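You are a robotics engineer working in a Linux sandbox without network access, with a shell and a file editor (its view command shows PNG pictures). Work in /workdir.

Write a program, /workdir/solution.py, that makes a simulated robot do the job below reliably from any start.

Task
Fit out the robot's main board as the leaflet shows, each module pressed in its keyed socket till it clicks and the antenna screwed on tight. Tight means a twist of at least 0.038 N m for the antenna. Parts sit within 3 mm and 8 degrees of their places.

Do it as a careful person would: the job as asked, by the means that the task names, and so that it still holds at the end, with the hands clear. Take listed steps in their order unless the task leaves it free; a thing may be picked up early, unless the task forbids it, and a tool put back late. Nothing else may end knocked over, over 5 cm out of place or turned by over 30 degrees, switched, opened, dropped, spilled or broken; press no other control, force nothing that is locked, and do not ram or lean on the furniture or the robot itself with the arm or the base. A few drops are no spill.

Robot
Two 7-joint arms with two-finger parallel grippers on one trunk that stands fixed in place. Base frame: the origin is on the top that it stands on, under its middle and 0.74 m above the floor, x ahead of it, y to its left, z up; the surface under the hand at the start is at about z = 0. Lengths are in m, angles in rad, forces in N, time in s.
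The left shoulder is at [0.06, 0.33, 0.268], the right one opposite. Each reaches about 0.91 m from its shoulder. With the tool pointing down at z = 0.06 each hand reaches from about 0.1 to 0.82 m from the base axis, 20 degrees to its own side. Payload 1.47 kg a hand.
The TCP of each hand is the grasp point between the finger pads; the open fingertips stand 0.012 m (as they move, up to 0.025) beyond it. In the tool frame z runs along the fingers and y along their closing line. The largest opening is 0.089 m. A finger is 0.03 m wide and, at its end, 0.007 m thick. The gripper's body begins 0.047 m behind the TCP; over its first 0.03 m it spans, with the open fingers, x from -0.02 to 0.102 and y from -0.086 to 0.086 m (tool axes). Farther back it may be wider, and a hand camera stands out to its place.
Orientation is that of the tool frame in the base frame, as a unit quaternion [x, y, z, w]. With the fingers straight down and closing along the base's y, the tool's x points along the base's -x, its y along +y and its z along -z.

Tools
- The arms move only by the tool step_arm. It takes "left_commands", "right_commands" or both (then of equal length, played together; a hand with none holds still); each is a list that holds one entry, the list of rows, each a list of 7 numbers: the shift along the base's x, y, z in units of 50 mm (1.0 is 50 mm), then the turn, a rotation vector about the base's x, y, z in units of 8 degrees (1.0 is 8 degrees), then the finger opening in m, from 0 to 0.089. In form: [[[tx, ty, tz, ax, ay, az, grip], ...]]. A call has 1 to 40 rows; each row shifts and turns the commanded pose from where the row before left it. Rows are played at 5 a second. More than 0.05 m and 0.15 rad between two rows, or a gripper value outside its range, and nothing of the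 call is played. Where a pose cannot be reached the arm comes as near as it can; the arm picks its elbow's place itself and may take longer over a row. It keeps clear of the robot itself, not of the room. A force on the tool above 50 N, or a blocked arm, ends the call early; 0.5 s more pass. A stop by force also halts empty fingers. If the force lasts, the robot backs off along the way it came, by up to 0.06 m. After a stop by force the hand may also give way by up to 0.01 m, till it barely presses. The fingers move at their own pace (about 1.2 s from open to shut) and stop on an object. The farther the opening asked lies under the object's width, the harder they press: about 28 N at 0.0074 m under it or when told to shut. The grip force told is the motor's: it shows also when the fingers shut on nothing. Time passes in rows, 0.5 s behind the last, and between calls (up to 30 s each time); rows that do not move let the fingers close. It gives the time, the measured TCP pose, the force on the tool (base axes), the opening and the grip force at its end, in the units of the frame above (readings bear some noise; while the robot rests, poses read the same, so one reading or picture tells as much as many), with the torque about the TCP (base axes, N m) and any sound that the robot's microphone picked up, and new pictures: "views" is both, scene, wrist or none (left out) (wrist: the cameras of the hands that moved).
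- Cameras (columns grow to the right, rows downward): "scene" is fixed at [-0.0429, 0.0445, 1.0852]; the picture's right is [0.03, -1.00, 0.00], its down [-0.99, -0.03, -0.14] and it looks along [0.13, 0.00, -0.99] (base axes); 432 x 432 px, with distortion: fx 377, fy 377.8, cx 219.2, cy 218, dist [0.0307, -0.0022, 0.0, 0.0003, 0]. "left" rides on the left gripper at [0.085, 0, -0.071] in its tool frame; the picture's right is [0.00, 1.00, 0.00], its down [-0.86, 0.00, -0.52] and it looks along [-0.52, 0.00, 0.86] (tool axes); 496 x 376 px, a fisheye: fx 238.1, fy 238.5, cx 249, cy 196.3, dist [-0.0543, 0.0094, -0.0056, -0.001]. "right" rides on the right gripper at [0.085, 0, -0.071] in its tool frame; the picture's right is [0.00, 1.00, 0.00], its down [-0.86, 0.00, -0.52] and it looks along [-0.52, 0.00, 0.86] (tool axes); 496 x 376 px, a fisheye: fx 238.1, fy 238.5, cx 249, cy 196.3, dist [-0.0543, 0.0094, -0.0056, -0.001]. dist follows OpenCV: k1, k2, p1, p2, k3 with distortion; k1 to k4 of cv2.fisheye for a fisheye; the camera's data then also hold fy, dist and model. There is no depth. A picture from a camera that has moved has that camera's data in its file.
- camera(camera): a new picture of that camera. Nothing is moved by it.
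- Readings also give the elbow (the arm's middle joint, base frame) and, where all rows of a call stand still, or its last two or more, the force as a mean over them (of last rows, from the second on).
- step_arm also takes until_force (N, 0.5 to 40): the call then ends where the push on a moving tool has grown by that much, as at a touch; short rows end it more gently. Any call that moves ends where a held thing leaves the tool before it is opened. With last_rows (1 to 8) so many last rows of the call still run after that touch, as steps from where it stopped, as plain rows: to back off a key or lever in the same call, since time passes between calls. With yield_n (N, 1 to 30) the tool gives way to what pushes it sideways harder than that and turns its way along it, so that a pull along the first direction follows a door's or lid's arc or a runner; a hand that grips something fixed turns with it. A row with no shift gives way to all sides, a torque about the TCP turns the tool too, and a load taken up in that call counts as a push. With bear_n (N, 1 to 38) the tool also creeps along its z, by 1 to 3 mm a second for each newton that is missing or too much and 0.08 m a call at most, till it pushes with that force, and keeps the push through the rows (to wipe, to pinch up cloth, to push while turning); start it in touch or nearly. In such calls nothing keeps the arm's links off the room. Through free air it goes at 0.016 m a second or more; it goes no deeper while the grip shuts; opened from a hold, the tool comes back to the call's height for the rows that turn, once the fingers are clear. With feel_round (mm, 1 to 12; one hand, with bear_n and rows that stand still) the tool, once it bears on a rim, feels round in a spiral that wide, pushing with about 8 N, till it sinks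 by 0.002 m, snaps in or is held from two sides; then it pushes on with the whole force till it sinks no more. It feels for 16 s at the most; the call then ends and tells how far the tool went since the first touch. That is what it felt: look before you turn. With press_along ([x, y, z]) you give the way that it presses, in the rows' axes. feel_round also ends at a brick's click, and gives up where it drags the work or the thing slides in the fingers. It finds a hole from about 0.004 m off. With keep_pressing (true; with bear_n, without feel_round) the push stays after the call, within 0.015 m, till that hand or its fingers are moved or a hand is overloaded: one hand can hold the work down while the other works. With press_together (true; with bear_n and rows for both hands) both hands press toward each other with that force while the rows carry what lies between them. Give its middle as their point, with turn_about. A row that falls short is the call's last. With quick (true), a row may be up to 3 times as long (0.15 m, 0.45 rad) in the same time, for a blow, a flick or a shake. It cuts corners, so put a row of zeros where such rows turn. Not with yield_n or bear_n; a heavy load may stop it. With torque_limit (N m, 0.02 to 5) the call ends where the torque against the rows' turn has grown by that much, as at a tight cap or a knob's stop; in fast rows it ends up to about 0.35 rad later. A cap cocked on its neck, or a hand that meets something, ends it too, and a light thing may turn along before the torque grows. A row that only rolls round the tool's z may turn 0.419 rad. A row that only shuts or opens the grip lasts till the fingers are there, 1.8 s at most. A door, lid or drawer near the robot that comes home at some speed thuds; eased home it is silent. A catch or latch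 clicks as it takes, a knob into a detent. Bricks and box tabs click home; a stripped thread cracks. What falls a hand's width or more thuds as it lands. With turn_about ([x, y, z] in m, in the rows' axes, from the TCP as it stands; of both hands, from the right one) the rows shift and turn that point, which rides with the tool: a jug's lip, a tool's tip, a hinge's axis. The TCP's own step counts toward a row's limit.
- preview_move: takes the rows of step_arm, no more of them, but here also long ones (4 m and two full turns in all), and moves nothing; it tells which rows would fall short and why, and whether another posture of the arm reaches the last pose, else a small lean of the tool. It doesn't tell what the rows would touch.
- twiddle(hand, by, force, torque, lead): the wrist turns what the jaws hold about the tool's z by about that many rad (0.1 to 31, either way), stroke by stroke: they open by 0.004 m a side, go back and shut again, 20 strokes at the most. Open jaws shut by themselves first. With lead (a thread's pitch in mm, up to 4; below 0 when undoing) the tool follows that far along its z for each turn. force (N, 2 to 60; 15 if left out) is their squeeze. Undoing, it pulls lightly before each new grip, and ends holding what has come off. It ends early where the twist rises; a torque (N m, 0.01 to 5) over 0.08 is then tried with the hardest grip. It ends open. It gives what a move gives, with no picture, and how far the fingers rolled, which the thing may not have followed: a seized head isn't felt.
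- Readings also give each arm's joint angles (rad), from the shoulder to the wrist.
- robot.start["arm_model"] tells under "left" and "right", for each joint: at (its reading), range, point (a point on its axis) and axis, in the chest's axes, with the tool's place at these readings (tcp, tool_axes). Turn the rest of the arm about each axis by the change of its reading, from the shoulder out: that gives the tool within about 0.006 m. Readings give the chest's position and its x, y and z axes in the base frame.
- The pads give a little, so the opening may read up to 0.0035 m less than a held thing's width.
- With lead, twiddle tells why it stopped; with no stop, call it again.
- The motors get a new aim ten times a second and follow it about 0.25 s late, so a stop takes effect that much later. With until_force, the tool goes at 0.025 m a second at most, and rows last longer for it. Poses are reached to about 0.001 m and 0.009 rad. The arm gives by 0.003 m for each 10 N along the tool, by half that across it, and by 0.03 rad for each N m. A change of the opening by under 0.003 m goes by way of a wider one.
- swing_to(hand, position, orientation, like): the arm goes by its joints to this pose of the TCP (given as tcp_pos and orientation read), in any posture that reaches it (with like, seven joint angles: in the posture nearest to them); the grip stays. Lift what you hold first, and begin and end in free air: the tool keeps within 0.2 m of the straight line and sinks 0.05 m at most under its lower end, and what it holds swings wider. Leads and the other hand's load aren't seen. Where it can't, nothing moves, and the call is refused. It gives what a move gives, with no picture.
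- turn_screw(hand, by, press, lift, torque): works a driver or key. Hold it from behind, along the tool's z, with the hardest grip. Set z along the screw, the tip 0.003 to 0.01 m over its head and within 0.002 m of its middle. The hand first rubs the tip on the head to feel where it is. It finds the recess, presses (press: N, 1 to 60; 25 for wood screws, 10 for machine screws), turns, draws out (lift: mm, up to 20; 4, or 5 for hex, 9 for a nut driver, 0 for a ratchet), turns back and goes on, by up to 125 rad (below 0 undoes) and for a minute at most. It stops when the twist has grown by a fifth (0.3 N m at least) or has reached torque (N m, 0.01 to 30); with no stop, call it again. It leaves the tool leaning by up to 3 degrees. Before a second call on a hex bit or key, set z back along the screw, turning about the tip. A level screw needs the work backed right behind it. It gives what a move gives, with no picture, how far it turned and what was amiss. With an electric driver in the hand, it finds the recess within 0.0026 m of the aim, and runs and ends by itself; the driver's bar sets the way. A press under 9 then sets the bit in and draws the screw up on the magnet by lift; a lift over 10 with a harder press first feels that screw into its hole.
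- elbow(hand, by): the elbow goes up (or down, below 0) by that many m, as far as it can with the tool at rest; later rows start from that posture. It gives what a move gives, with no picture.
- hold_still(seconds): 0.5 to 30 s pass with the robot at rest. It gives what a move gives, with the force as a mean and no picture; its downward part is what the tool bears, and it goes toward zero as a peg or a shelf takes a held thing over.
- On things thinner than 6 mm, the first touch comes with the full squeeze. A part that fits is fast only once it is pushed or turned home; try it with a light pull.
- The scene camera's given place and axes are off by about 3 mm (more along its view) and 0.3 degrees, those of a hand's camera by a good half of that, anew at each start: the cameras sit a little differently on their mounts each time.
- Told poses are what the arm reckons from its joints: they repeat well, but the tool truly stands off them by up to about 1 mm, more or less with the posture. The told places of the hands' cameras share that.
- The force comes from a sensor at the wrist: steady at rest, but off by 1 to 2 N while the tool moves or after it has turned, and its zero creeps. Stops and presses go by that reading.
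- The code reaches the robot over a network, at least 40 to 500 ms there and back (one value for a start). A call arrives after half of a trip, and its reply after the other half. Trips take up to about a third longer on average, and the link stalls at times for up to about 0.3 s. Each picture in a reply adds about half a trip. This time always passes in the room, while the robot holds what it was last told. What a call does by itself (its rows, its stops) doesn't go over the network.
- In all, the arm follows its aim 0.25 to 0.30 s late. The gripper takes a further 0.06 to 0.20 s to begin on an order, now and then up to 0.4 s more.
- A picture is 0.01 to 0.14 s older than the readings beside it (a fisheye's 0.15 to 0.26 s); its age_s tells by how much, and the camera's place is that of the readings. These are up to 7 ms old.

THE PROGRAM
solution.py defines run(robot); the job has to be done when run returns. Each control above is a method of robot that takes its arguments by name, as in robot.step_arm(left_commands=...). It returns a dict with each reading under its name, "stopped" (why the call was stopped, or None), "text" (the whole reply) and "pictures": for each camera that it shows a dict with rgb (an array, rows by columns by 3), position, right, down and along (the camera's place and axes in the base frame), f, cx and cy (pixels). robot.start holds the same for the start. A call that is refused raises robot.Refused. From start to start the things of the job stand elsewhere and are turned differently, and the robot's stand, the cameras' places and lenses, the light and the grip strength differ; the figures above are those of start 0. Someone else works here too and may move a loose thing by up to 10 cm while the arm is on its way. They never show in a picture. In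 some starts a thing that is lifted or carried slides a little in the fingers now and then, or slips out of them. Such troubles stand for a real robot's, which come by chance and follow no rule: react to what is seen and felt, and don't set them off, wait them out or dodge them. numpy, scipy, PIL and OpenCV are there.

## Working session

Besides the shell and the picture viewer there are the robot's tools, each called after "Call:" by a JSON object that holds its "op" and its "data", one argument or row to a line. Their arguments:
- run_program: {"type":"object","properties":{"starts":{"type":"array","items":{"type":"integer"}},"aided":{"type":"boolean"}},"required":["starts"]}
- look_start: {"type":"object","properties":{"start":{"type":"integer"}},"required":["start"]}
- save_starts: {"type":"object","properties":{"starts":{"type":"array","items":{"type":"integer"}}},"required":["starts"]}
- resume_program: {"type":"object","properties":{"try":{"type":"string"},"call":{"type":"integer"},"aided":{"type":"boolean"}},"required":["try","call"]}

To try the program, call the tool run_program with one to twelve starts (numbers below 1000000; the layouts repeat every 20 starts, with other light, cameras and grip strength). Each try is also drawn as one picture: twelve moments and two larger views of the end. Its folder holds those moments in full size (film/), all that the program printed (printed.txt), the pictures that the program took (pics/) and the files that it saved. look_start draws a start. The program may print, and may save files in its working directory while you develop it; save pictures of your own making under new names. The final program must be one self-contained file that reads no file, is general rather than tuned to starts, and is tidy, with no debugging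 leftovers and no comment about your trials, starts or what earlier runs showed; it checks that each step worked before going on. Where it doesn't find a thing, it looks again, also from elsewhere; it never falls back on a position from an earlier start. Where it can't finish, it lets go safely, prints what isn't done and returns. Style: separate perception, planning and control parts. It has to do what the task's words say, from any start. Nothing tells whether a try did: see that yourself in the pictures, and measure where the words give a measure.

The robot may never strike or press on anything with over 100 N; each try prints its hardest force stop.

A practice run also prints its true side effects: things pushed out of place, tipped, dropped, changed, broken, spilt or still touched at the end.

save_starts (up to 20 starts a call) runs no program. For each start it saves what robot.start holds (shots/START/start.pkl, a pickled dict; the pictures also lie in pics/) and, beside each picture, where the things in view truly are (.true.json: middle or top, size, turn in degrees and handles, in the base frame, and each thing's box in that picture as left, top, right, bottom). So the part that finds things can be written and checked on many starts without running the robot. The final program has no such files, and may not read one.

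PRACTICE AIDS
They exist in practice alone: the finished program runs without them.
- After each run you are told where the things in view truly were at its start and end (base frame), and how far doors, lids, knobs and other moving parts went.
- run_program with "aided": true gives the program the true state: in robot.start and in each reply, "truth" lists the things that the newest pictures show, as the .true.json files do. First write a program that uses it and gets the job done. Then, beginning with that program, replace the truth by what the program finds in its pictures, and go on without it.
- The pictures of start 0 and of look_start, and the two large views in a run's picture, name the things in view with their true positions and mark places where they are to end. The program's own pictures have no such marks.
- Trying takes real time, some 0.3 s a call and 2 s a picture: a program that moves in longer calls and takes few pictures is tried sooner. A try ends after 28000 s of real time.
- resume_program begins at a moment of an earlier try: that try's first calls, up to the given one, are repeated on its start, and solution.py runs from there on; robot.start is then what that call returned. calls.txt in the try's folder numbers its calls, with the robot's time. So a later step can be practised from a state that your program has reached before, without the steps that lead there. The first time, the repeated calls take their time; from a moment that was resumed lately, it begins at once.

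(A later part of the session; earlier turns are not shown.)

View /workdir/v/sc0.png

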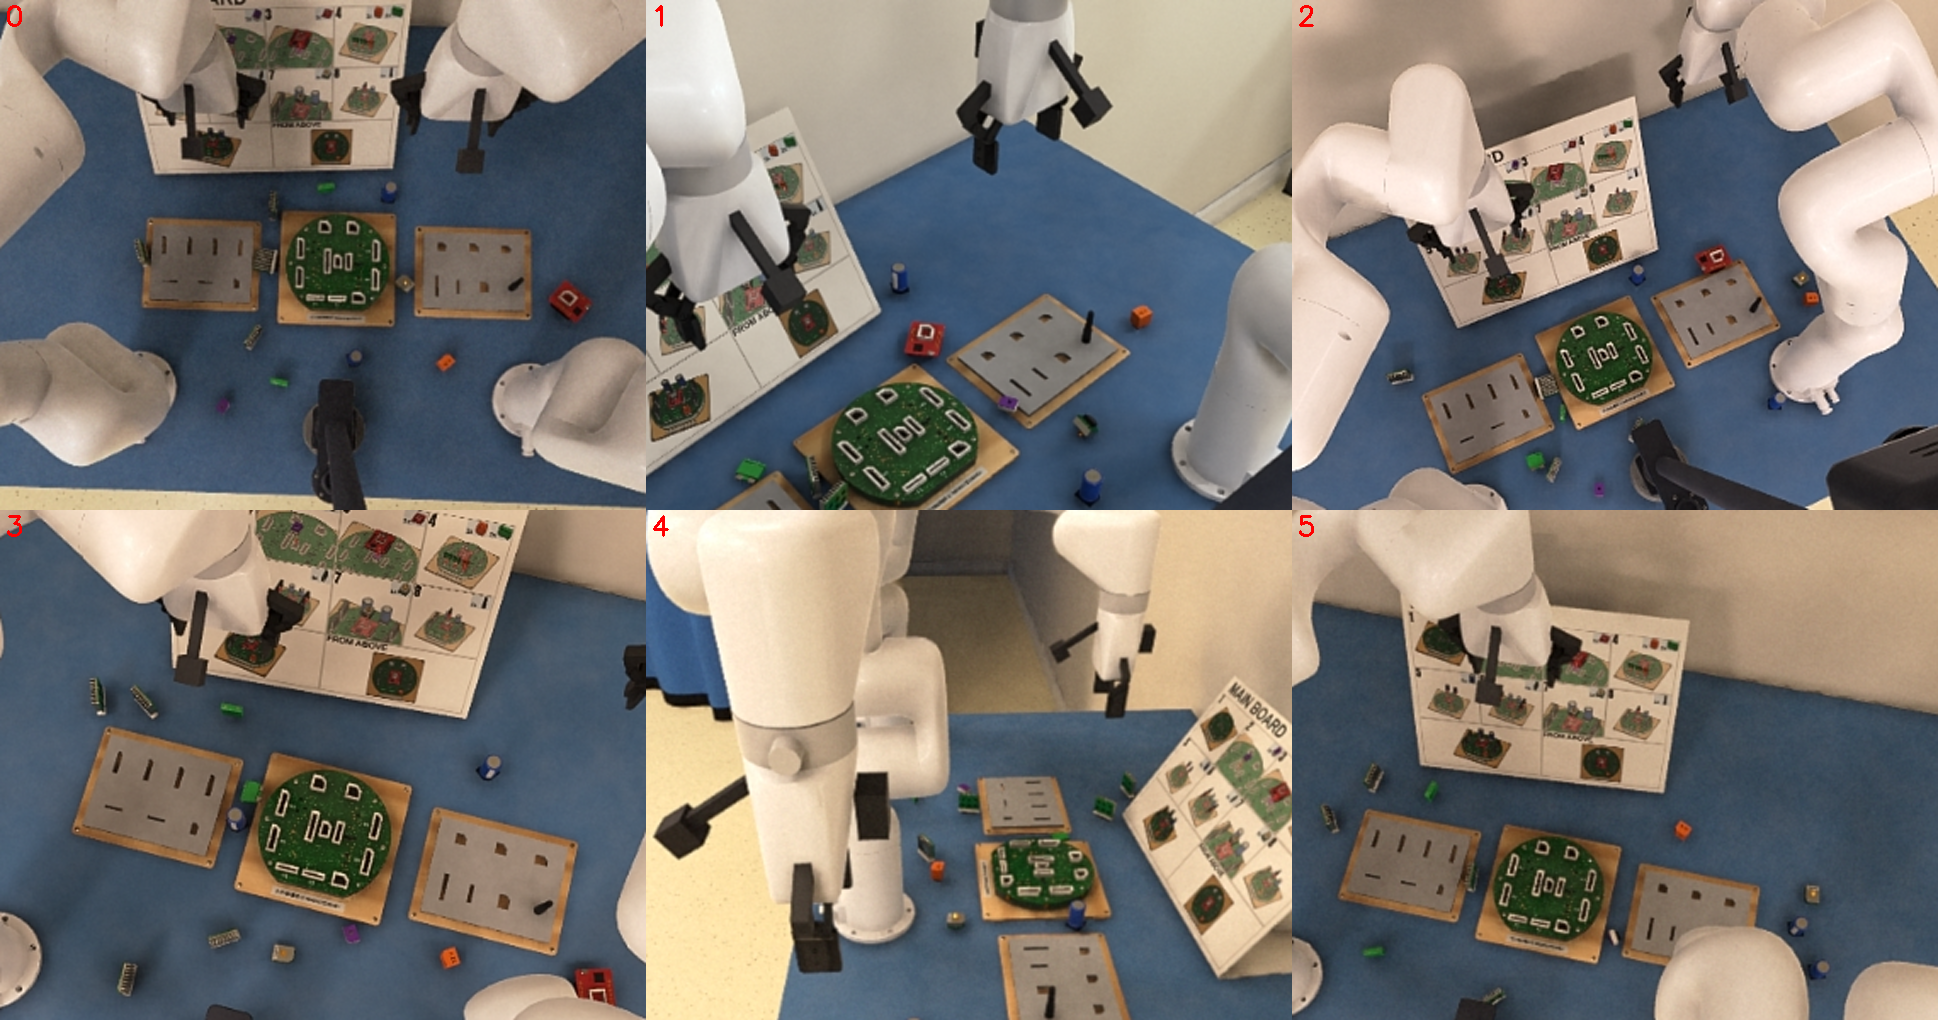

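View /workdir/v/sc2.png

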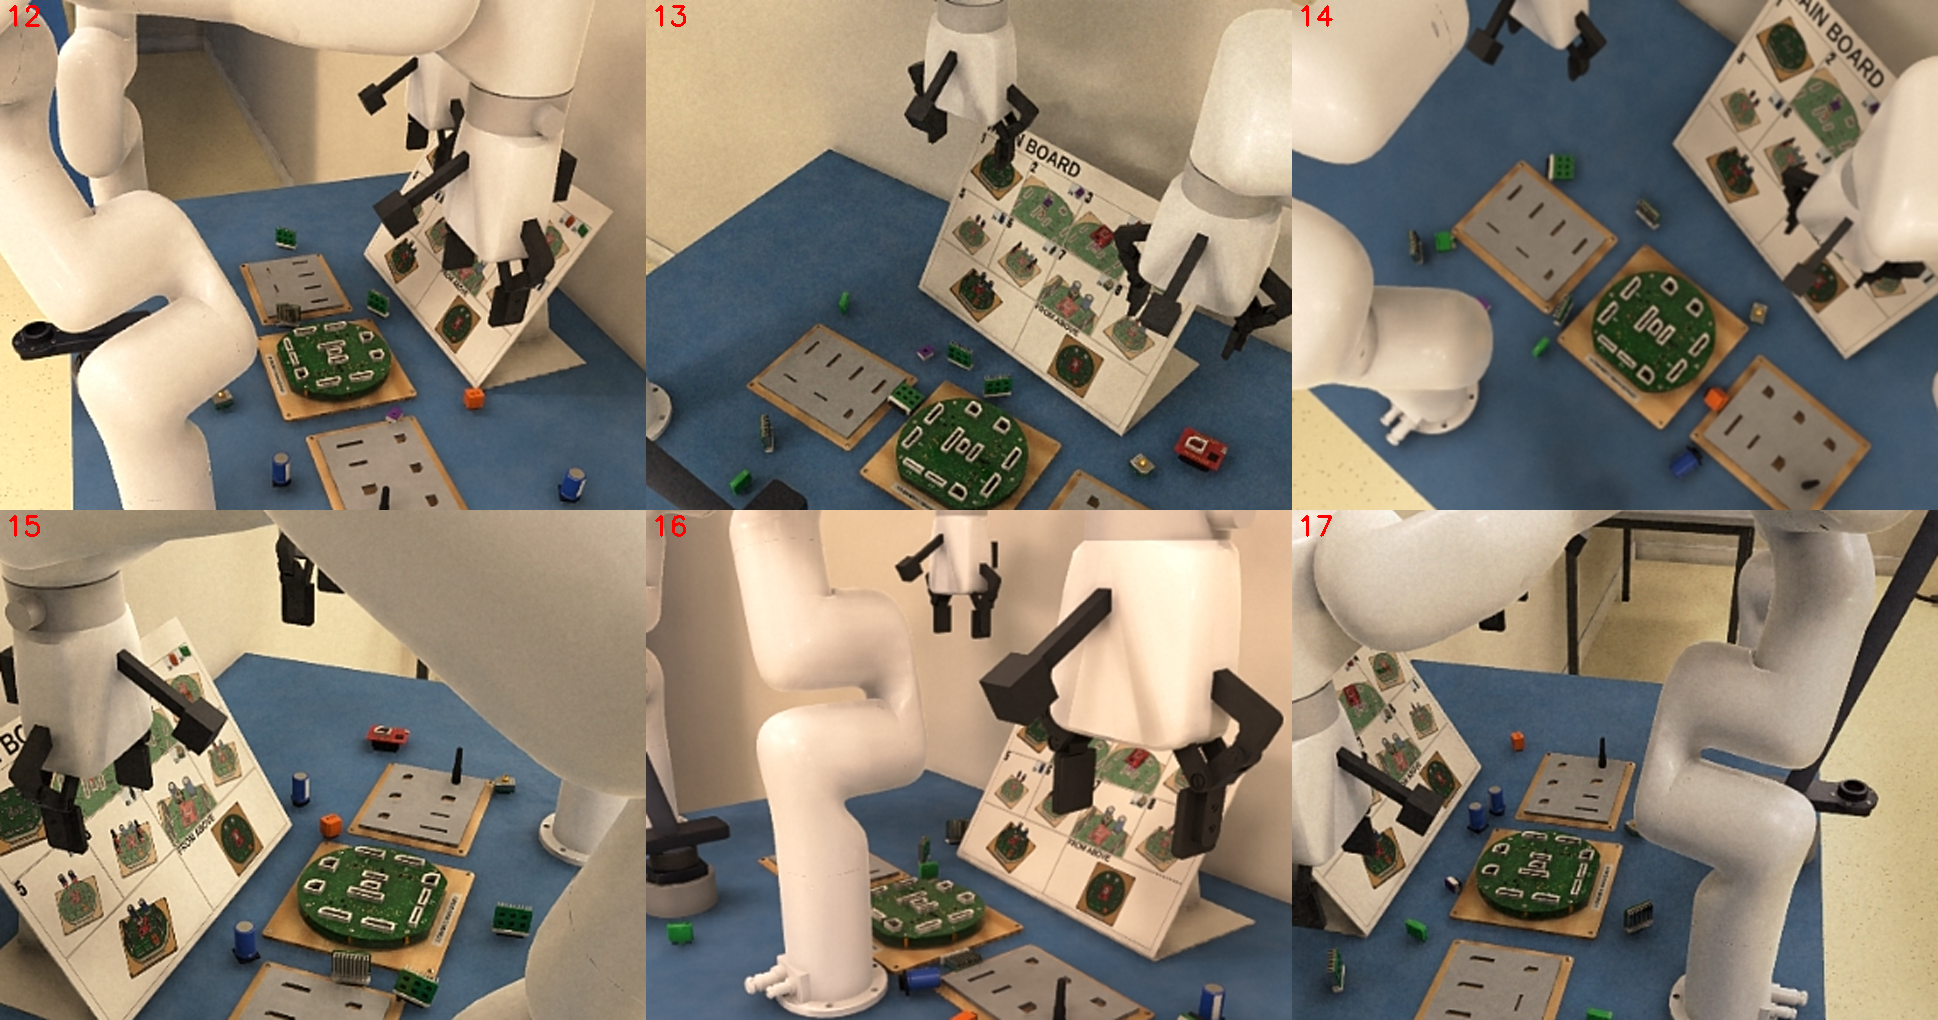

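```bash
cd /workdir && python3 -c "
import pickle, numpy as np
np.set_printoptions(precision=3,suppress=True)
for s in range(20):
    d=pickle.load(open(f'shots/{s}/start.pkl','rb'))
    p=d['pictures']; sc=p['scene']
    print(s,'L',d['left_tcp_pos'],'R',d['right_tcp_pos'],'scene',sc['position'],sc['along'],sc['f'],sc['rgb'].shape[:2],sc['model'],'| hand',p['left']['f'],p['left']['rgb'].shape[:2],p['left']['model'], p['right']['f'], 'sh',d['arm_model']['left']['point'][0], d['chest position'])
"
```

```text
0 L [0.4189, 0.1959, 0.2515] R [0.3713, -0.1244, 0.3379] scene [-0.043  0.044  1.085] [ 0.135  0.004 -0.991] 377.0 (432, 432) radial | hand 238.1 (376, 496) fisheye 238.1 sh [0.06, 0.33, 0.0] [0.0, -0.0001, 0.268]
1 L [0.3802, 0.0934, 0.2991] R [0.3796, -0.2653, 0.3201] scene [-0.157  0.317  0.823] [ 0.501 -0.449 -0.74 ] 485.7 (432, 432) radial | hand 238.1 (376, 496) fisheye 238.1 sh [0.06, 0.33, 0.0] [-0.0001, -0.0, 0.2681]
2 L [0.3699, 0.1264, 0.3297] R [0.5496, -0.3302, 0.2162] scene [-0.081  0.154  1.083] [ 0.266 -0.12  -0.957] 355.1 (432, 432) radial | hand 238.1 (376, 496) fisheye 238.1 sh [0.06, 0.33, 0.0] [0.0001, -0.0, 0.2679]
3 L [0.452, 0.0972, 0.2788] R [0.4889, -0.3853, 0.2782] scene [ 0.046 -0.092  1.065] [ 0.211  0.055 -0.976] 476.0 (432, 432) radial | hand 238.1 (376, 496) fisheye 238.1 sh [0.06, 0.33, 0.0] [0.0002, -0.0001, 0.268]
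4 L [0.4611, -0.0414, 0.2262] R [0.0684, -0.7303, 0.3564] scene [ 0.152 -1.143  0.718] [ 0.023  0.783 -0.622] 402.4 (432, 432) radial | hand 238.1 (376, 496) fisheye 238.1 sh [0.06, 0.33, 0.0] [-0.0, -0.0001, 0.2679]
5 L [0.4626, 0.0145, 0.3527] R [0.0896, -0.7293, 0.3358] scene [-0.053 -0.202  1.173] [ 0.304  0.062 -0.951] 439.9 (432, 432) radial | hand 238.1 (376, 496) fisheye 238.1 sh [0.06, 0.33, 0.0] [0.0001, 0.0001, 0.268]
6 L [0.3704, 0.1268, 0.3262] R [0.4123, -0.2098, 0.262] scene [0.055 0.034 1.061] [ 0.189 -0.078 -0.979] 395.0 (432, 432) radial | hand 238.1 (376, 496) fisheye 238.1 sh [0.06, 0.33, 0.0] [-0.0, -0.0002, 0.268]
7 L [0.4197, 0.1974, 0.3103] R [0.406, -0.2224, 0.3204] scene [-0.097 -0.011  0.789] [ 0.457 -0.079 -0.886] 170.0 (432, 432) radial | hand 238.1 (376, 496) fisheye 238.1 sh [0.06, 0.33, 0.0] [0.0, -0.0001, 0.2679]
8 L [0.4107, 0.2134, 0.3101] R [0.3765, -0.1079, 0.3313] scene [-0.028  0.112  1.046] [ 0.272 -0.059 -0.961] 486.1 (432, 432) radial | hand 238.1 (376, 496) fisheye 238.1 sh [0.06, 0.33, 0.0] [0.0001, -0.0001, 0.268]
9 L [0.4099, 0.2158, 0.2523] R [0.3628, -0.147, 0.3497] scene [-0.154 -0.404  0.852] [ 0.498  0.442 -0.746] 561.7 (432, 432) radial | hand 238.1 (376, 496) fisheye 238.1 sh [0.06, 0.33, 0.0] [-0.0001, 0.0, 0.268]
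10 L [0.5745, 0.0393, 0.26] R [0.4166, -0.3719, 0.2648] scene [0.022 0.115 1.071] [ 0.202 -0.122 -0.972] 437.0 (432, 432) radial | hand 238.1 (376, 496) fisheye 238.1 sh [0.06, 0.33, 0.0] [0.0001, -0.0, 0.268]
11 L [0.3634, 0.1481, 0.3398] R [0.3836, -0.2582, 0.3081] scene [-0.093 -0.003  1.054] [ 0.278 -0.042 -0.96 ] 448.0 (432, 432) radial | hand 238.1 (376, 496) fisheye 238.1 sh [0.06, 0.33, 0.0] [-0.0001, -0.0, 0.2679]
12 L [0.4892, 0.0229, 0.2941] R [0.3747, -0.3499, 0.3296] scene [ 0.079 -0.825  0.669] [ 0.204  0.74  -0.641] 400.6 (432, 432) radial | hand 238.1 (376, 496) fisheye 238.1 sh [0.06, 0.33, 0.0] [0.0001, 0.0001, 0.2681]
13 L [0.4624, 0.0218, 0.3551] R [0.3407, -0.3131, 0.3507] scene [-0.21  -0.433  0.876] [ 0.532  0.382 -0.756] 449.4 (432, 432) radial | hand 238.1 (376, 496) fisheye 238.1 sh [0.06, 0.33, 0.0] [-0.0001, 0.0001, 0.2682]
14 L [0.4482, 0.4385, 0.2717] R [0.4616, 0.0291, 0.2725] scene [0.048 0.006 1.029] [ 0.177  0.156 -0.972] 430.2 (432, 432) radial | hand 238.1 (376, 496) fisheye 238.1 sh [0.06, 0.33, 0.0] [-0.0002, -0.0001, 0.268]
15 L [0.4191, 0.1966, 0.2831] R [0.3664, -0.1362, 0.3457] scene [0.063 0.677 0.639] [ 0.287 -0.747 -0.6  ] 512.0 (432, 432) radial | hand 238.1 (376, 496) fisheye 238.1 sh [0.06, 0.33, 0.0] [0.0001, -0.0, 0.2679]
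16 L [0.4615, -0.0325, 0.3463] R [0.0689, -0.7305, 0.3116] scene [-0.286 -1.035  0.461] [ 0.542  0.748 -0.384] 465.7 (432, 432) radial | hand 238.1 (376, 496) fisheye 238.1 sh [0.06, 0.33, 0.0] [0.0001, -0.0, 0.2682]
17 L [0.4066, 0.495, 0.2841] R [0.3889, 0.0416, 0.3481] scene [0.086 0.938 0.704] [ 0.155 -0.744 -0.649] 447.8 (432, 432) radial | hand 238.1 (376, 496) fisheye 238.1 sh [0.06, 0.33, 0.0] [0.0, -0.0, 0.268]
18 L [0.39, 0.0363, 0.2964] R [0.4756, -0.4221, 0.2529] scene [0.119 0.721 0.64 ] [ 0.214 -0.758 -0.616] 483.4 (432, 432) radial | hand 238.1 (376, 496) fisheye 238.1 sh [0.06, 0.33, 0.0] [0.0, -0.0001, 0.2679]
19 L [0.4458, 0.1247, 0.2529] R [0.3904, -0.2478, 0.318] scene [-0.205  0.325  0.91 ] [ 0.497 -0.367 -0.786] 552.9 (432, 432) radial | hand 238.1 (376, 496) fisheye 238.1 sh [0.06, 0.33, 0.0] [0.0001, -0.0, 0.2681]
```

```bash
cd /workdir && pip list 2>/dev/null | head -40; which gcc g++ cc; cat > solution.py <<'EOF'
import numpy as np, pickle, os, sys, time
from scipy.spatial.transform import Rotation as Rot

def Rdown(yaw=0.0, pitch=0.0):
    base = np.array([[-1,0,0],[0,1,0],[0,0,-1.]])
    return Rot.from_euler('z',yaw,degrees=True).as_matrix() @ Rot.from_euler('y',pitch,degrees=True).as_matrix() @ base

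class Arm:
    def __init__(s, robot, name):
        s.r, s.n = robot, name
        s.upd(robot.start); s.grip = 0.089
    def upd(s, d):
        s.p = np.array(d[s.n+'_tcp_pos']); s.R = Rot.from_quat(d[s.n+'_orientation']).as_matrix(); s.last = d
    def go(s, p, R, views='none', grip=None, **kw):
        if grip is not None: s.grip = grip
        dp = np.array(p)-s.p; dr = Rot.from_matrix(R@s.R.T).as_rotvec()
        n = int(max(1, np.ceil(np.linalg.norm(dp)/0.04), np.ceil(np.linalg.norm(dr)/0.13)))
        row = list(dp/n/0.05)+list(dr/n/np.radians(8))+[s.grip]
        rows = [row]*n+[[0]*6+[s.grip]]*2
        d = s.r.step_arm(**{s.n+'_commands':[rows]}, views=views, **kw)
        s.upd(d)
        print(s.n, 'err', np.round((s.p-p)*1000,2), np.round(np.degrees(Rot.from_matrix(s.R@R.T).as_rotvec()),2), d['stopped'], d['time_s'])
        return d

def run(robot):
    print(os.getcwd(), sys.version, os.cpu_count())
    print(robot.start.get('truth'))
    L, Rr = Arm(robot,'left'), Arm(robot,'right')
    log=[]
    def shot(a,p,R,tag):
        d=a.go(np.array(p),R,views='wrist'); log.append((tag,a.n,d)); return d
    Rr.go(np.array([0.3,-0.35,0.3]),Rdown())
    d=shot(L,[0.40,0.22,0.25],Rdown(0,-10),'leaf')
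    print(d['text']); print(d.keys())
    shot(L,[0.40,0.10,0.25],Rdown(0,-10),'leaf')
    shot(L,[0.40,0.02,0.25],Rdown(0,-10),'leaf')
    shot(L,[0.42,0.12,0.15],Rdown(0,0),'leaf')
    shot(L,[0.30,0.0,0.14],Rdown(0,20),'board')
    shot(L,[0.30,0.0,0.08],Rdown(0,20),'board')
    shot(L,[0.28,0.0,0.06],Rdown(0,0),'board')
    pickle.dump(log,open('log.pkl','wb'))
EOF
```

```text
which: no gcc in (/usr/local/sbin:/usr/local/bin:/usr/sbin:/usr/bin:/sbin:/bin)
which: no g++ in (/usr/local/sbin:/usr/local/bin:/usr/sbin:/usr/bin:/sbin:/bin)
which: no cc in (/usr/local/sbin:/usr/local/bin:/usr/sbin:/usr/bin:/sbin:/bin)
```

Call:
{"op": "run_program", "data": {
  "starts": [0],
  "aided": true
}}

```text
start 0: the program ran to its end; ended at 16 s after 8 calls; force stops 0; side effects: none; picture: runs/003_start0/film.png
truly, at the start (base frame, m): gyro module middle [0.034, 0.186, 0.008], turned -126.0 degrees; processor board middle [0.23, -0.395, 0.013], turned -40.0 degrees; fuse middle [0.076, 0.093, 0.014], turned 81.0 degrees; fuse middle [0.418, 0.024, 0.014], turned -80.0 degrees; relay middle [0.119, -0.186, 0.014], turned -47.0 degrees; capacitor middle [0.411, -0.085, 0.023], turned -95.0 degrees; capacitor middle [0.12, -0.033, 0.023], turned -165.0 degrees; driver card middle [0.151, 0.139, 0.021], turned -119.0 degrees; driver card middle [0.289, 0.334, 0.025], turned 107.0 degrees; driver card middle [0.289, 0.123, 0.008], turned -90.0 degrees; driver card middle [0.381, 0.114, 0.021], turned 87.0 degrees; radio module middle [0.254, -0.116, 0.014], turned -44.0 degrees; antenna middle [0.252, -0.299, 0.038], turned -90.0 degrees; leaflet middle [0.548, 0.122, 0.133], turned -87.0 degrees
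truly, at the end (base frame, m): gyro module middle [0.034, 0.186, 0.008], turned -126.0 degrees; processor board middle [0.23, -0.395, 0.013], turned -40.0 degrees; fuse middle [0.076, 0.093, 0.014], turned 81.0 degrees; fuse middle [0.418, 0.024, 0.014], turned -80.0 degrees; relay middle [0.119, -0.186, 0.014], turned -47.0 degrees; capacitor middle [0.411, -0.085, 0.023], turned -95.0 degrees; capacitor middle [0.12, -0.033, 0.023], turned -165.0 degrees; driver card middle [0.151, 0.139, 0.021], turned -119.0 degrees; driver card middle [0.289, 0.334, 0.025], turned 107.0 degrees; driver card middle [0.289, 0.123, 0.008], turned -90.0 degrees; driver card middle [0.381, 0.114, 0.021], turned 87.0 degrees; radio module middle [0.254, -0.116, 0.014], turned -44.0 degrees; antenna middle [0.252, -0.299, 0.038], turned -90.0 degrees; leaflet middle [0.548, 0.122, 0.133], turned -87.0 degrees
.004, 0.046]}, {'name': 'driver card', 'centre': [0.289, 0.123, 0.008], 'size': [0.011, 0.04, 0.041], 'yaw': -90.0, 'tilt': 82, 'foot_top_z': [-0.001, 0.017]}, {'name': 'driver card', 'centre': [0.381, 0.114, 0.021], 'size': [0.011, 0.04, 0.041], 'yaw': 87.0, 'tilt': 0, 'foot_top_z': [0.0, 0.042]}, {'name': 'radio module', 'centre': [0.254, -0.116, 0.014], 'size': [0.022, 0.028, 0.026], 'yaw': -44.0, 'tilt': 4, 'foot_top_z': [-0.001, 0.028]}, {'name': 'antenna', 'centre': [0.252, -0.299, 0.038], 'size': [0.013, 0.013, 0.055], 'yaw': -90.0, 'tilt': 0, 'foot_top_z': [0.011, 0.066]}, {'name': 'leaflet', 'centre': [0.548, 0.122, 0.133], 'size': [0.42, 0.193, 0.265], 'yaw': -87.0, 'tilt': 0, 'foot_top_z': [0.0, 0.265]}]
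right err [-0.6 -0.3 -0.3] [0.   0.   0.11] None 2.3
left err [ 0.8 -0.5  0. ] [0.34 0.13 0.03] None 4.0
time_s: 4.0
left_tcp_pos: [0.4008, 0.2195, 0.25]
left_orientation: [0.0, 0.996, 0.003, 0.086]
left_ft_force: [0.0, 0.0, 0.7]
left_mean force: [-0.35, 0.18, 0.42]
left_torque: [-0.01, 0.02, 0.0]
left_gripper_width: 0.0888
left_grip_force: 0.0
left_joint angles: [0.611, -0.538, -0.229, 2.505, -0.222, 1.018, -2.635]
left_elbow: [-0.0201, 0.4011, 0.5461]
right_tcp_pos: [0.2996, -0.3502, 0.2998]
right_orientation: [-0.001, 1.0, 0.0, 0.0]
right_ft_force: [0.0, 0.1, 0.1]
right_mean force: [0.06, 0.04, 0.05]
right_torque: [-0.01, 0.01, 0.0]
right_gripper_width: 0.0888
right_grip_force: 0.1
right_joint angles: [0.775, -1.031, -0.513, 2.48, -0.436, 1.625, -2.674]
right_elbow: [-0.0851, -0.5081, 0.458]
left joints allow a turn about the tool's z of: [1.222, -6.283]
chest position: [0.0, -0.0001, 0.268]
chest axes: [[1.0, 0.0, 0.0], [0.0, 1.0, 0.0], [0.0, 0.0, 1.0]]
dict_keys(['stopped', 'text', 'time_s', 'left_tcp_pos', 'left_orientation', 'left_ft_force', 'left_mean force', 'left_torque', 'left_gripper_width', 'left_grip_force', 'left_joint angles', 'left_elbow', 'right_tcp_pos', 'right_orientation', 'right_ft_force', 'right_mean force', 'right_torque', 'right_gripper_width', 'right_grip_force', 'right_joint angles', 'right_elbow', "left joints allow a turn about the tool's z of", 'chest position', 'chest axes', 'truth', 'pictures'])
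left err [-0.6  0.8 -0.4] [-0.36  0.24  0.2 ] None 5.9
left err [-0.1 -0.1 -0.1] [ 0.14 -0.33 -0.33] None 7.8
left err [-0.4  0.1  0. ] [0.   0.11 0.  ] None 9.9
left err [0.1 0.6 0. ] [ 0.04 -0.42  0.23] None 12.3
left err [ 0.3 -0.4  0.5] [0.04 0.15 0.23] None 14.0
left err [ 0.2 -0.1  0. ] [ 0.23  0.   -0.23] None 15.9
```

```bash
cd /workdir && ls runs/003_start0 runs/003_start0/pics; head -c 300 runs/003_start0/printed.txt; echo; cat runs/003_start0/calls.txt | cut -c1-200; cat > mont.py <<'EOF'
import cv2, numpy as np, sys
def mont(files, out, scale=2, cols=2, crop=None):
    ims=[]
    for f in files:
        im=cv2.imread(f) if isinstance(f,str) else f
        if crop: im=im[crop[1]:crop[3],crop[0]:crop[2]]
        ims.append(cv2.resize(im,None,fx=scale,fy=scale,interpolation=cv2.INTER_CUBIC) if scale!=1 else im)
    h=max(i.shape[0] for i in ims); w=max(i.shape[1] for i in ims)
    ims=[cv2.copyMakeBorder(i,0,h-i.shape[0],0,w-i.shape[1],cv2.BORDER_CONSTANT) for i in ims]
    while len(ims)%cols: ims.append(np.zeros_like(ims[0]))
    cv2.imwrite(out,np.vstack([np.hstack(ims[i:i+cols]) for i in range(0,len(ims),cols)]))
if __name__=='__main__':
    mont(sys.argv[4:],sys.argv[1],float(sys.argv[2]),int(sys.argv[3]))
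EOF
python3 -c "
import cv2,glob
from mont import mont
fs=sorted(glob.glob('runs/003_start0/pics/*left.png')); print(fs)
mont([cv2.rotate(cv2.imread(f),cv2.ROTATE_180) for f in fs[:4]],'v/a.png',1.8,2)
"
```

```text
runs/003_start0:
calls.txt
film
film.png
log.pkl
pics
printed.txt
solution.py

runs/003_start0/pics:
000_left.json
000_left.png
000_right.json
000_right.png
000_scene.json
000_scene.png
002_left.json
002_left.png
003_left.json
003_left.png
005_left.json
005_left.png
006_left.json
006_left.png
007_left.json
007_left.png
009_left.json
009_left.png
010_left.json
010_left.png
/workdir/runs/003_start0 3.13.15 (main, Aug  5 2026, 12:25:43) [GCC 15.3.0] 2
[{'name': 'gyro module', 'centre': [0.034, 0.186, 0.008], 'size': [0.016, 0.022, 0.016], 'yaw': -126.0, 'tilt': 0, 'foot_top_z': [0.0, 0.016]}, {'name': 'processor board', 'centre': [0.23, -0.395, 0.013], 'size': [0.046, 0
1 2.3 s step_arm
2 4.0 s step_arm
3 5.9 s step_arm
4 7.8 s step_arm
5 9.9 s step_arm
6 12.3 s step_arm
7 14.0 s step_arm
8 15.9 s step_arm
['runs/003_start0/pics/000_left.png', 'runs/003_start0/pics/002_left.png', 'runs/003_start0/pics/003_left.png', 'runs/003_start0/pics/005_left.png', 'runs/003_start0/pics/006_left.png', 'runs/003_start0/pics/007_left.png', 'runs/003_start0/pics/009_left.png', 'runs/003_start0/pics/010_left.png']
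```

View /workdir/v/a.png

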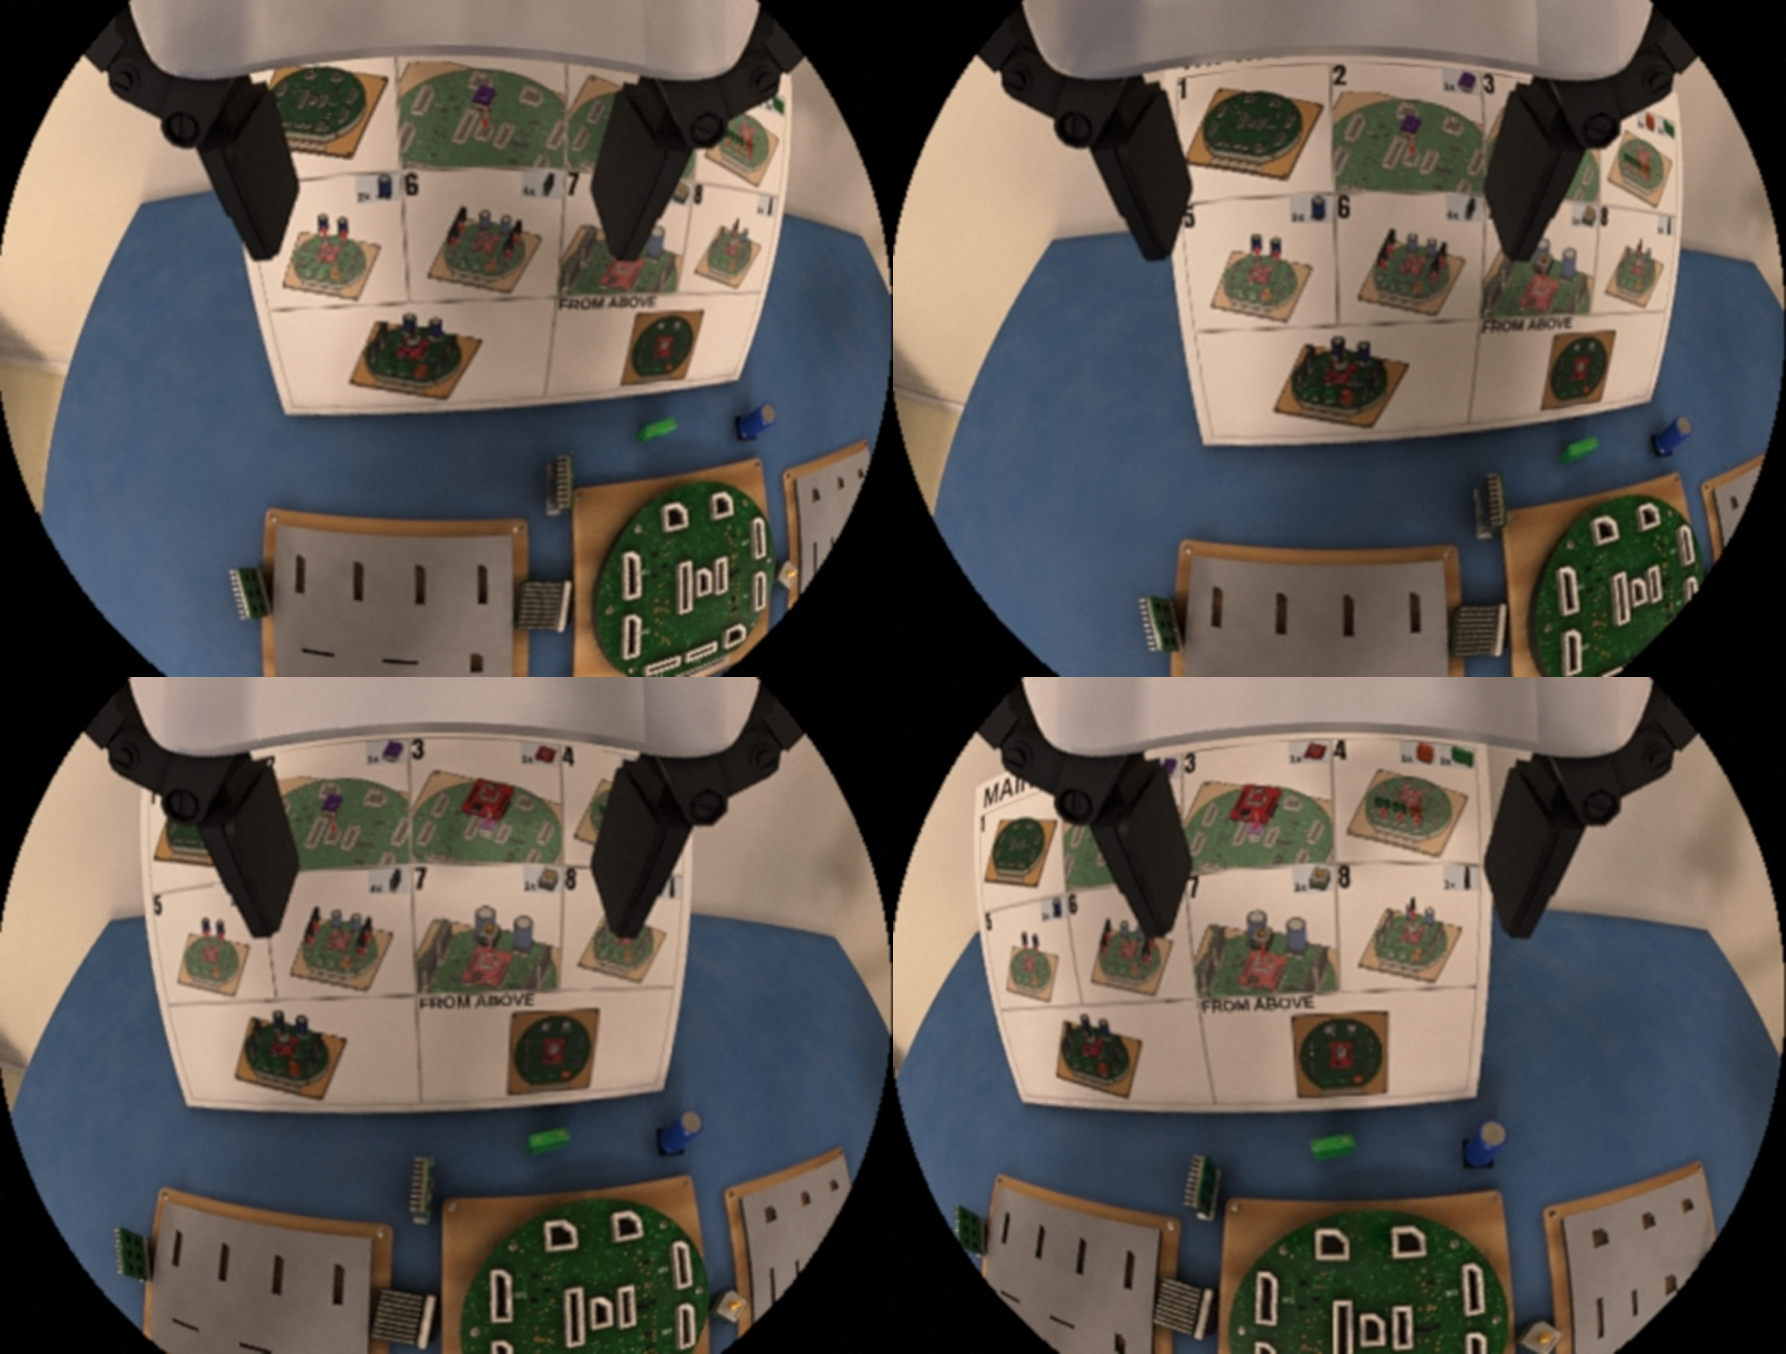

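```bash
cd /workdir && python3 -c "
import cv2,glob
from mont import mont
fs=sorted(glob.glob('runs/003_start0/pics/*left.png'))
mont([cv2.rotate(cv2.imread(f),cv2.ROTATE_180) for f in fs[5:7]],'v/a.png',3,2,crop=(90,60,410,376))
"
```

```text
(no output)
```

View /workdir/v/a.png

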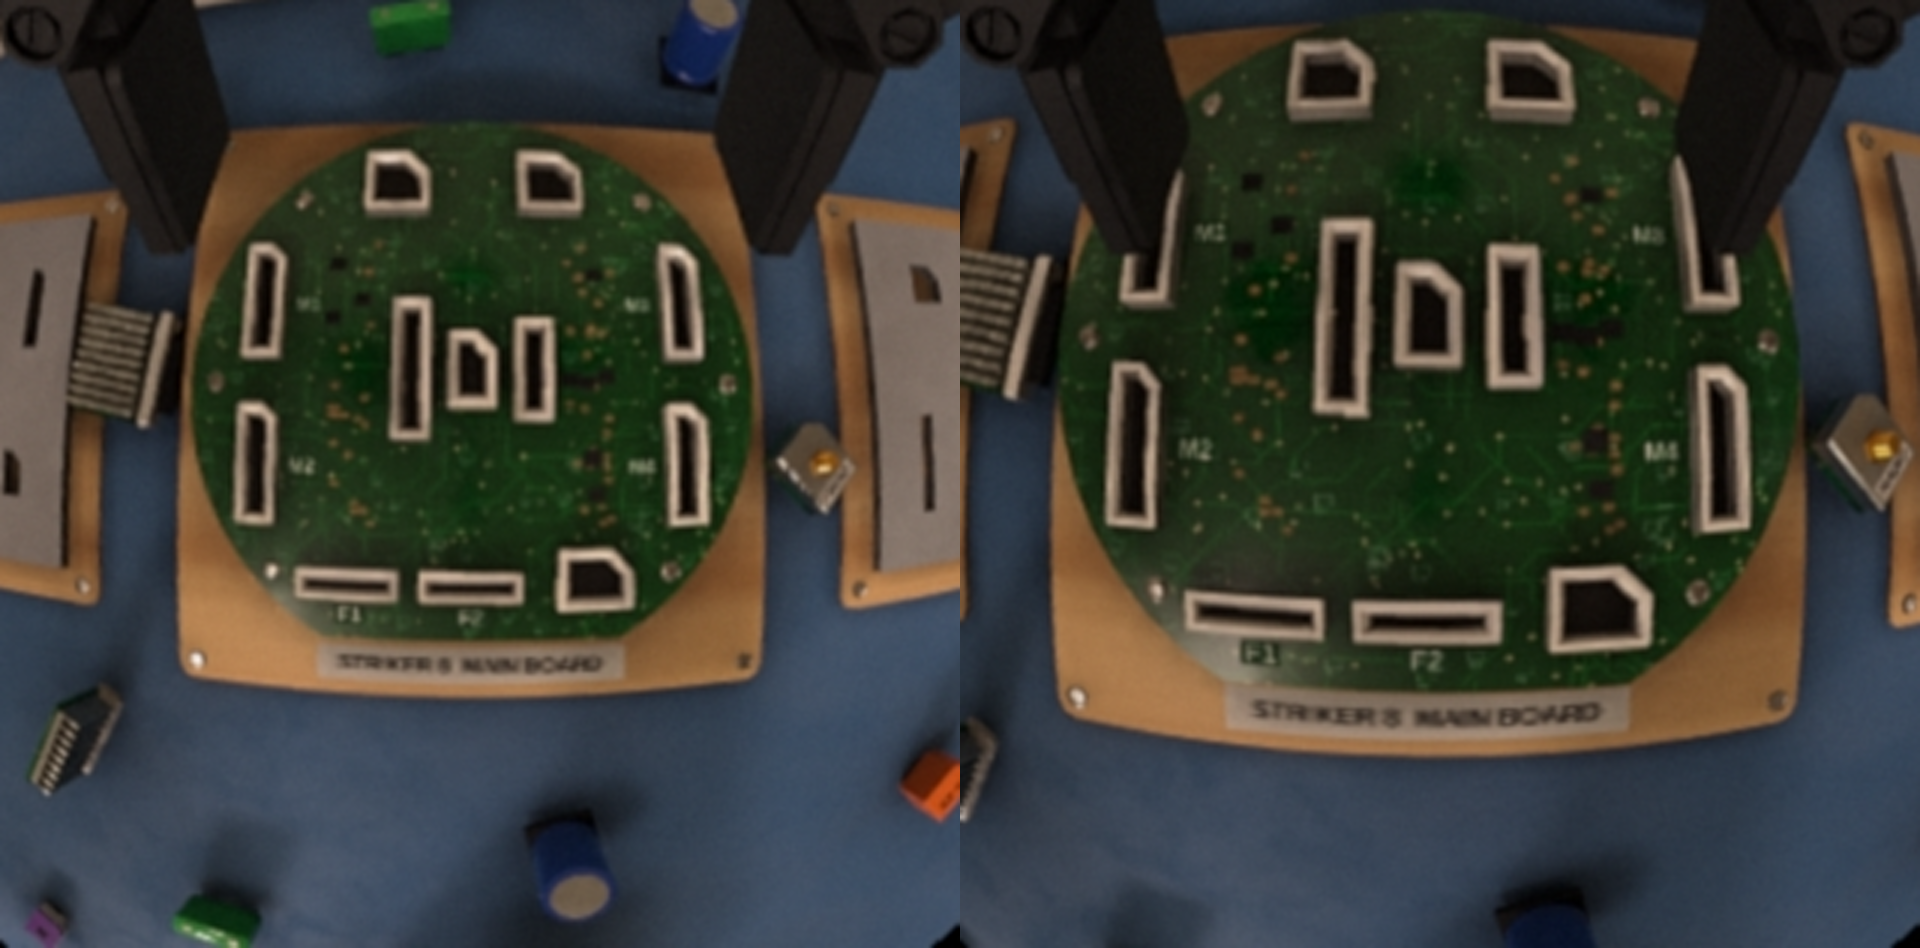

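```bash
cd /workdir && cat > devlib.py <<'EOF'
import numpy as np, pickle, os, sys, time
from scipy.spatial.transform import Rotation as Rot
BASE = np.array([[-1,0,0],[0,1,0],[0,0,-1.]])
def rot(ax,deg): return Rot.from_euler(ax,deg,degrees=True).as_matrix()
def Rdown(yaw=0.0, pitch=0.0): return rot('z',yaw) @ rot('y',pitch) @ BASE
def tipz(w): return -0.0299+0.055*np.sqrt(1-((w/2-0.009)/0.055)**2)
class Arm:
    def __init__(s, robot, name):
        s.r, s.n = robot, name
        s.upd(robot.start); s.grip = 0.089; s.verbose=True
    def upd(s, d):
        s.p = np.array(d[s.n+'_tcp_pos']); s.R = Rot.from_quat(d[s.n+'_orientation']).as_matrix(); s.last = d
    def rows(s,p,R,v=0.04,w=0.13):
        dp = np.array(p)-s.p; dr = Rot.from_matrix(R@s.R.T).as_rotvec()
        n = int(max(1, np.ceil(np.linalg.norm(dp)/v), np.ceil(np.linalg.norm(dr)/w)))
        return [list(dp/n/0.05)+list(dr/n/np.radians(8))+[s.grip]]*n
    def step(s,rows,**kw):
        t=time.time()
        d = s.r.step_arm(**{s.n+'_commands':[rows]}, **kw); s.upd(d); s.dt=time.time()-t
        return d
    def go(s, p, R=None, views='none', grip=None, v=0.04, **kw):
        if grip is not None: s.grip = grip
        if R is None: R=s.R
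        d=s.step(s.rows(p,R,v), views=views, **kw)
        s.rep('go',p,R,d); return d
    def rep(s,tag,p,R,d):
        if s.verbose: print(tag,s.n, 'err', np.round((s.p-p)*1000,1), np.round(np.degrees(Rot.from_matrix(s.R@R.T).as_rotvec()),1), d['stopped'], d['time_s'],'F',d[s.n+'_ft_force'],'w',d[s.n+'_gripper_width'],'rt %.1f'%s.dt)
    def swing(s,p,R,**kw):
        t=time.time()
        d=s.r.swing_to(hand=s.n,position=list(p),orientation=list(Rot.from_matrix(R).as_quat()),**kw); s.upd(d); s.dt=time.time()-t
        s.rep('swing',p,R,d); return d
    def setgrip(s,w,views='none'):
        s.grip=w; d=s.step([[0]*6+[w]],views=views)
        if s.verbose: print('grip',w,d[s.n+'_gripper_width'],d[s.n+'_grip_force'],d[s.n+'_ft_force'],d['time_s'])
        return d
EOF
cat > solution.py <<'EOF'
import sys; sys.path.insert(0,'/workdir')
from devlib import *
def run(robot):
    L, Rr = Arm(robot,'left'), Arm(robot,'right')
    log=[]
    truth=robot.start['truth']
    S=np.array([0.33,0.0,0.30])
    # viewer
    z=np.array([0,0.856,0.517]); x=np.array([0,-0.517,0.856]); Rv=np.column_stack([x,np.cross(z,x),z])
    pv=S+np.array([0,-0.06,0])-Rv@np.array([0.085,0,-0.071])
    L.go([0.35,0.3,0.3],Rdown())
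    print(robot.preview_move(right_commands=[Rr.rows(pv,Rv)])['text'])
    Rr.swing(pv,Rv); print(Rr.last['right_joint angles'])
    t=[t for t in truth if t['name']=='fuse' and t['centre'][0]>0.4][0]
    c=np.array(t['centre']); w=0.008; yaw=(t['yaw']+90)%180-90
    R=Rdown(yaw); zt=t['foot_top_z'][1]-0.007+tipz(w)
    L.go([c[0],c[1],0.1],R,grip=0.03)
    L.go([c[0],c[1],zt],R)
    L.setgrip(0.0)
    L.go([c[0],c[1],0.1],R,views='wrist')
    off=zt-c[2]
    L.go([0.35,0.2,0.35],Rdown())
    for tilt,spins in [(0,[0,45,90,135,180]),(40,[180,90,0]),(80,[0])]:
        for sp in spins:
            R=rot('x',-tilt)@Rdown(sp)
            p=S-R[:,2]*off
            L.go(p,R)
            t0=time.time(); d=robot.camera(camera='right'); print('cam',time.time()-t0, d.keys() if sp==45 else '')
            log.append(('fuse',L.p,L.R,d))
    d=robot.camera(camera='scene')
    pickle.dump(log,open('log.pkl','wb'))
EOF
```

```text
(no output)
```

Call:
{"op": "run_program", "data": {
  "starts": [9],
  "aided": true
}}

```text
start 9: the program crashed; ended at 2 s after 3 calls; force stops 0; side effects: none; picture: runs/004_start9/film.png
truly, at the start (base frame, m): gyro module middle [0.393, -0.079, 0.008], turned 95.0 degrees; processor board middle [0.504, -0.228, 0.013], turned 95.0 degrees; fuse middle [0.091, 0.189, 0.014], turned -119.0 degrees; fuse middle [0.461, 0.206, 0.014], turned -135.0 degrees; relay middle [0.253, -0.098, 0.018], turned -95.0 degrees; capacitor middle [0.164, -0.107, 0.023], turned -83.0 degrees; capacitor middle [0.183, 0.034, 0.023], turned -39.0 degrees; driver card middle [0.523, 0.341, 0.021], turned 15.0 degrees; driver card middle [0.467, 0.098, 0.021], turned -172.0 degrees; driver card middle [0.195, 0.126, 0.021], turned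 102.0 degrees; driver card middle [0.129, 0.139, 0.021], turned 35.0 degrees; radio module middle [0.479, -0.026, 0.013], turned -85.0 degrees; antenna middle [0.302, -0.249, 0.038], turned -90.0 degrees; leaflet middle [0.636, 0.063, 0.133], turned -98.0 degrees
truly, at the end (base frame, m): gyro module middle [0.393, -0.079, 0.008], turned 95.0 degrees; processor board middle [0.504, -0.228, 0.013], turned 95.0 degrees; fuse middle [0.091, 0.189, 0.014], turned -119.0 degrees; fuse middle [0.461, 0.206, 0.014], turned -135.0 degrees; relay middle [0.253, -0.098, 0.018], turned -95.0 degrees; capacitor middle [0.164, -0.107, 0.023], turned -83.0 degrees; capacitor middle [0.183, 0.034, 0.023], turned -39.0 degrees; driver card middle [0.523, 0.341, 0.021], turned 15.0 degrees; driver card middle [0.467, 0.098, 0.021], turned -172.0 degrees; driver card middle [0.195, 0.126, 0.021], turned 102.0 degrees; driver card middle [0.129, 0.139, 0.021], turned 35.0 degrees; radio module middle [0.479, -0.026, 0.013], turned -85.0 degrees; antenna middle [0.302, -0.249, 0.038], turned -90.0 degrees; leaflet middle [0.636, 0.063, 0.133], turned -98.0 degrees
go left err [-0.1  0.4 -0.2] [-0.2 -0.2  0.1] None 1.2 F [0.4, 0.5, 0.0] w 0.0888 rt 1.2
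every row is in reach
Traceback (most recent call last):
  File "solution.py", line 13, in run
    Rr.swing(pv,Rv); print(Rr.last['right_joint angles'])
    ~~~~~~~~^^^^^^^
  File "/workdir/devlib.py", line 30, in swing
    d=s.r.swing_to(hand=s.n,position=list(p),orientation=list(Rot.from_matrix(R).as_quat()),**kw); s.upd(d); s.dt=time.time()-t
Refused: it found no way there; nothing moved
```

```bash
cd /workdir && sed -i 's/Rr.swing(pv,Rv);/Rr.go(pv,Rv);/' solution.py
```

```text
(no output)
```

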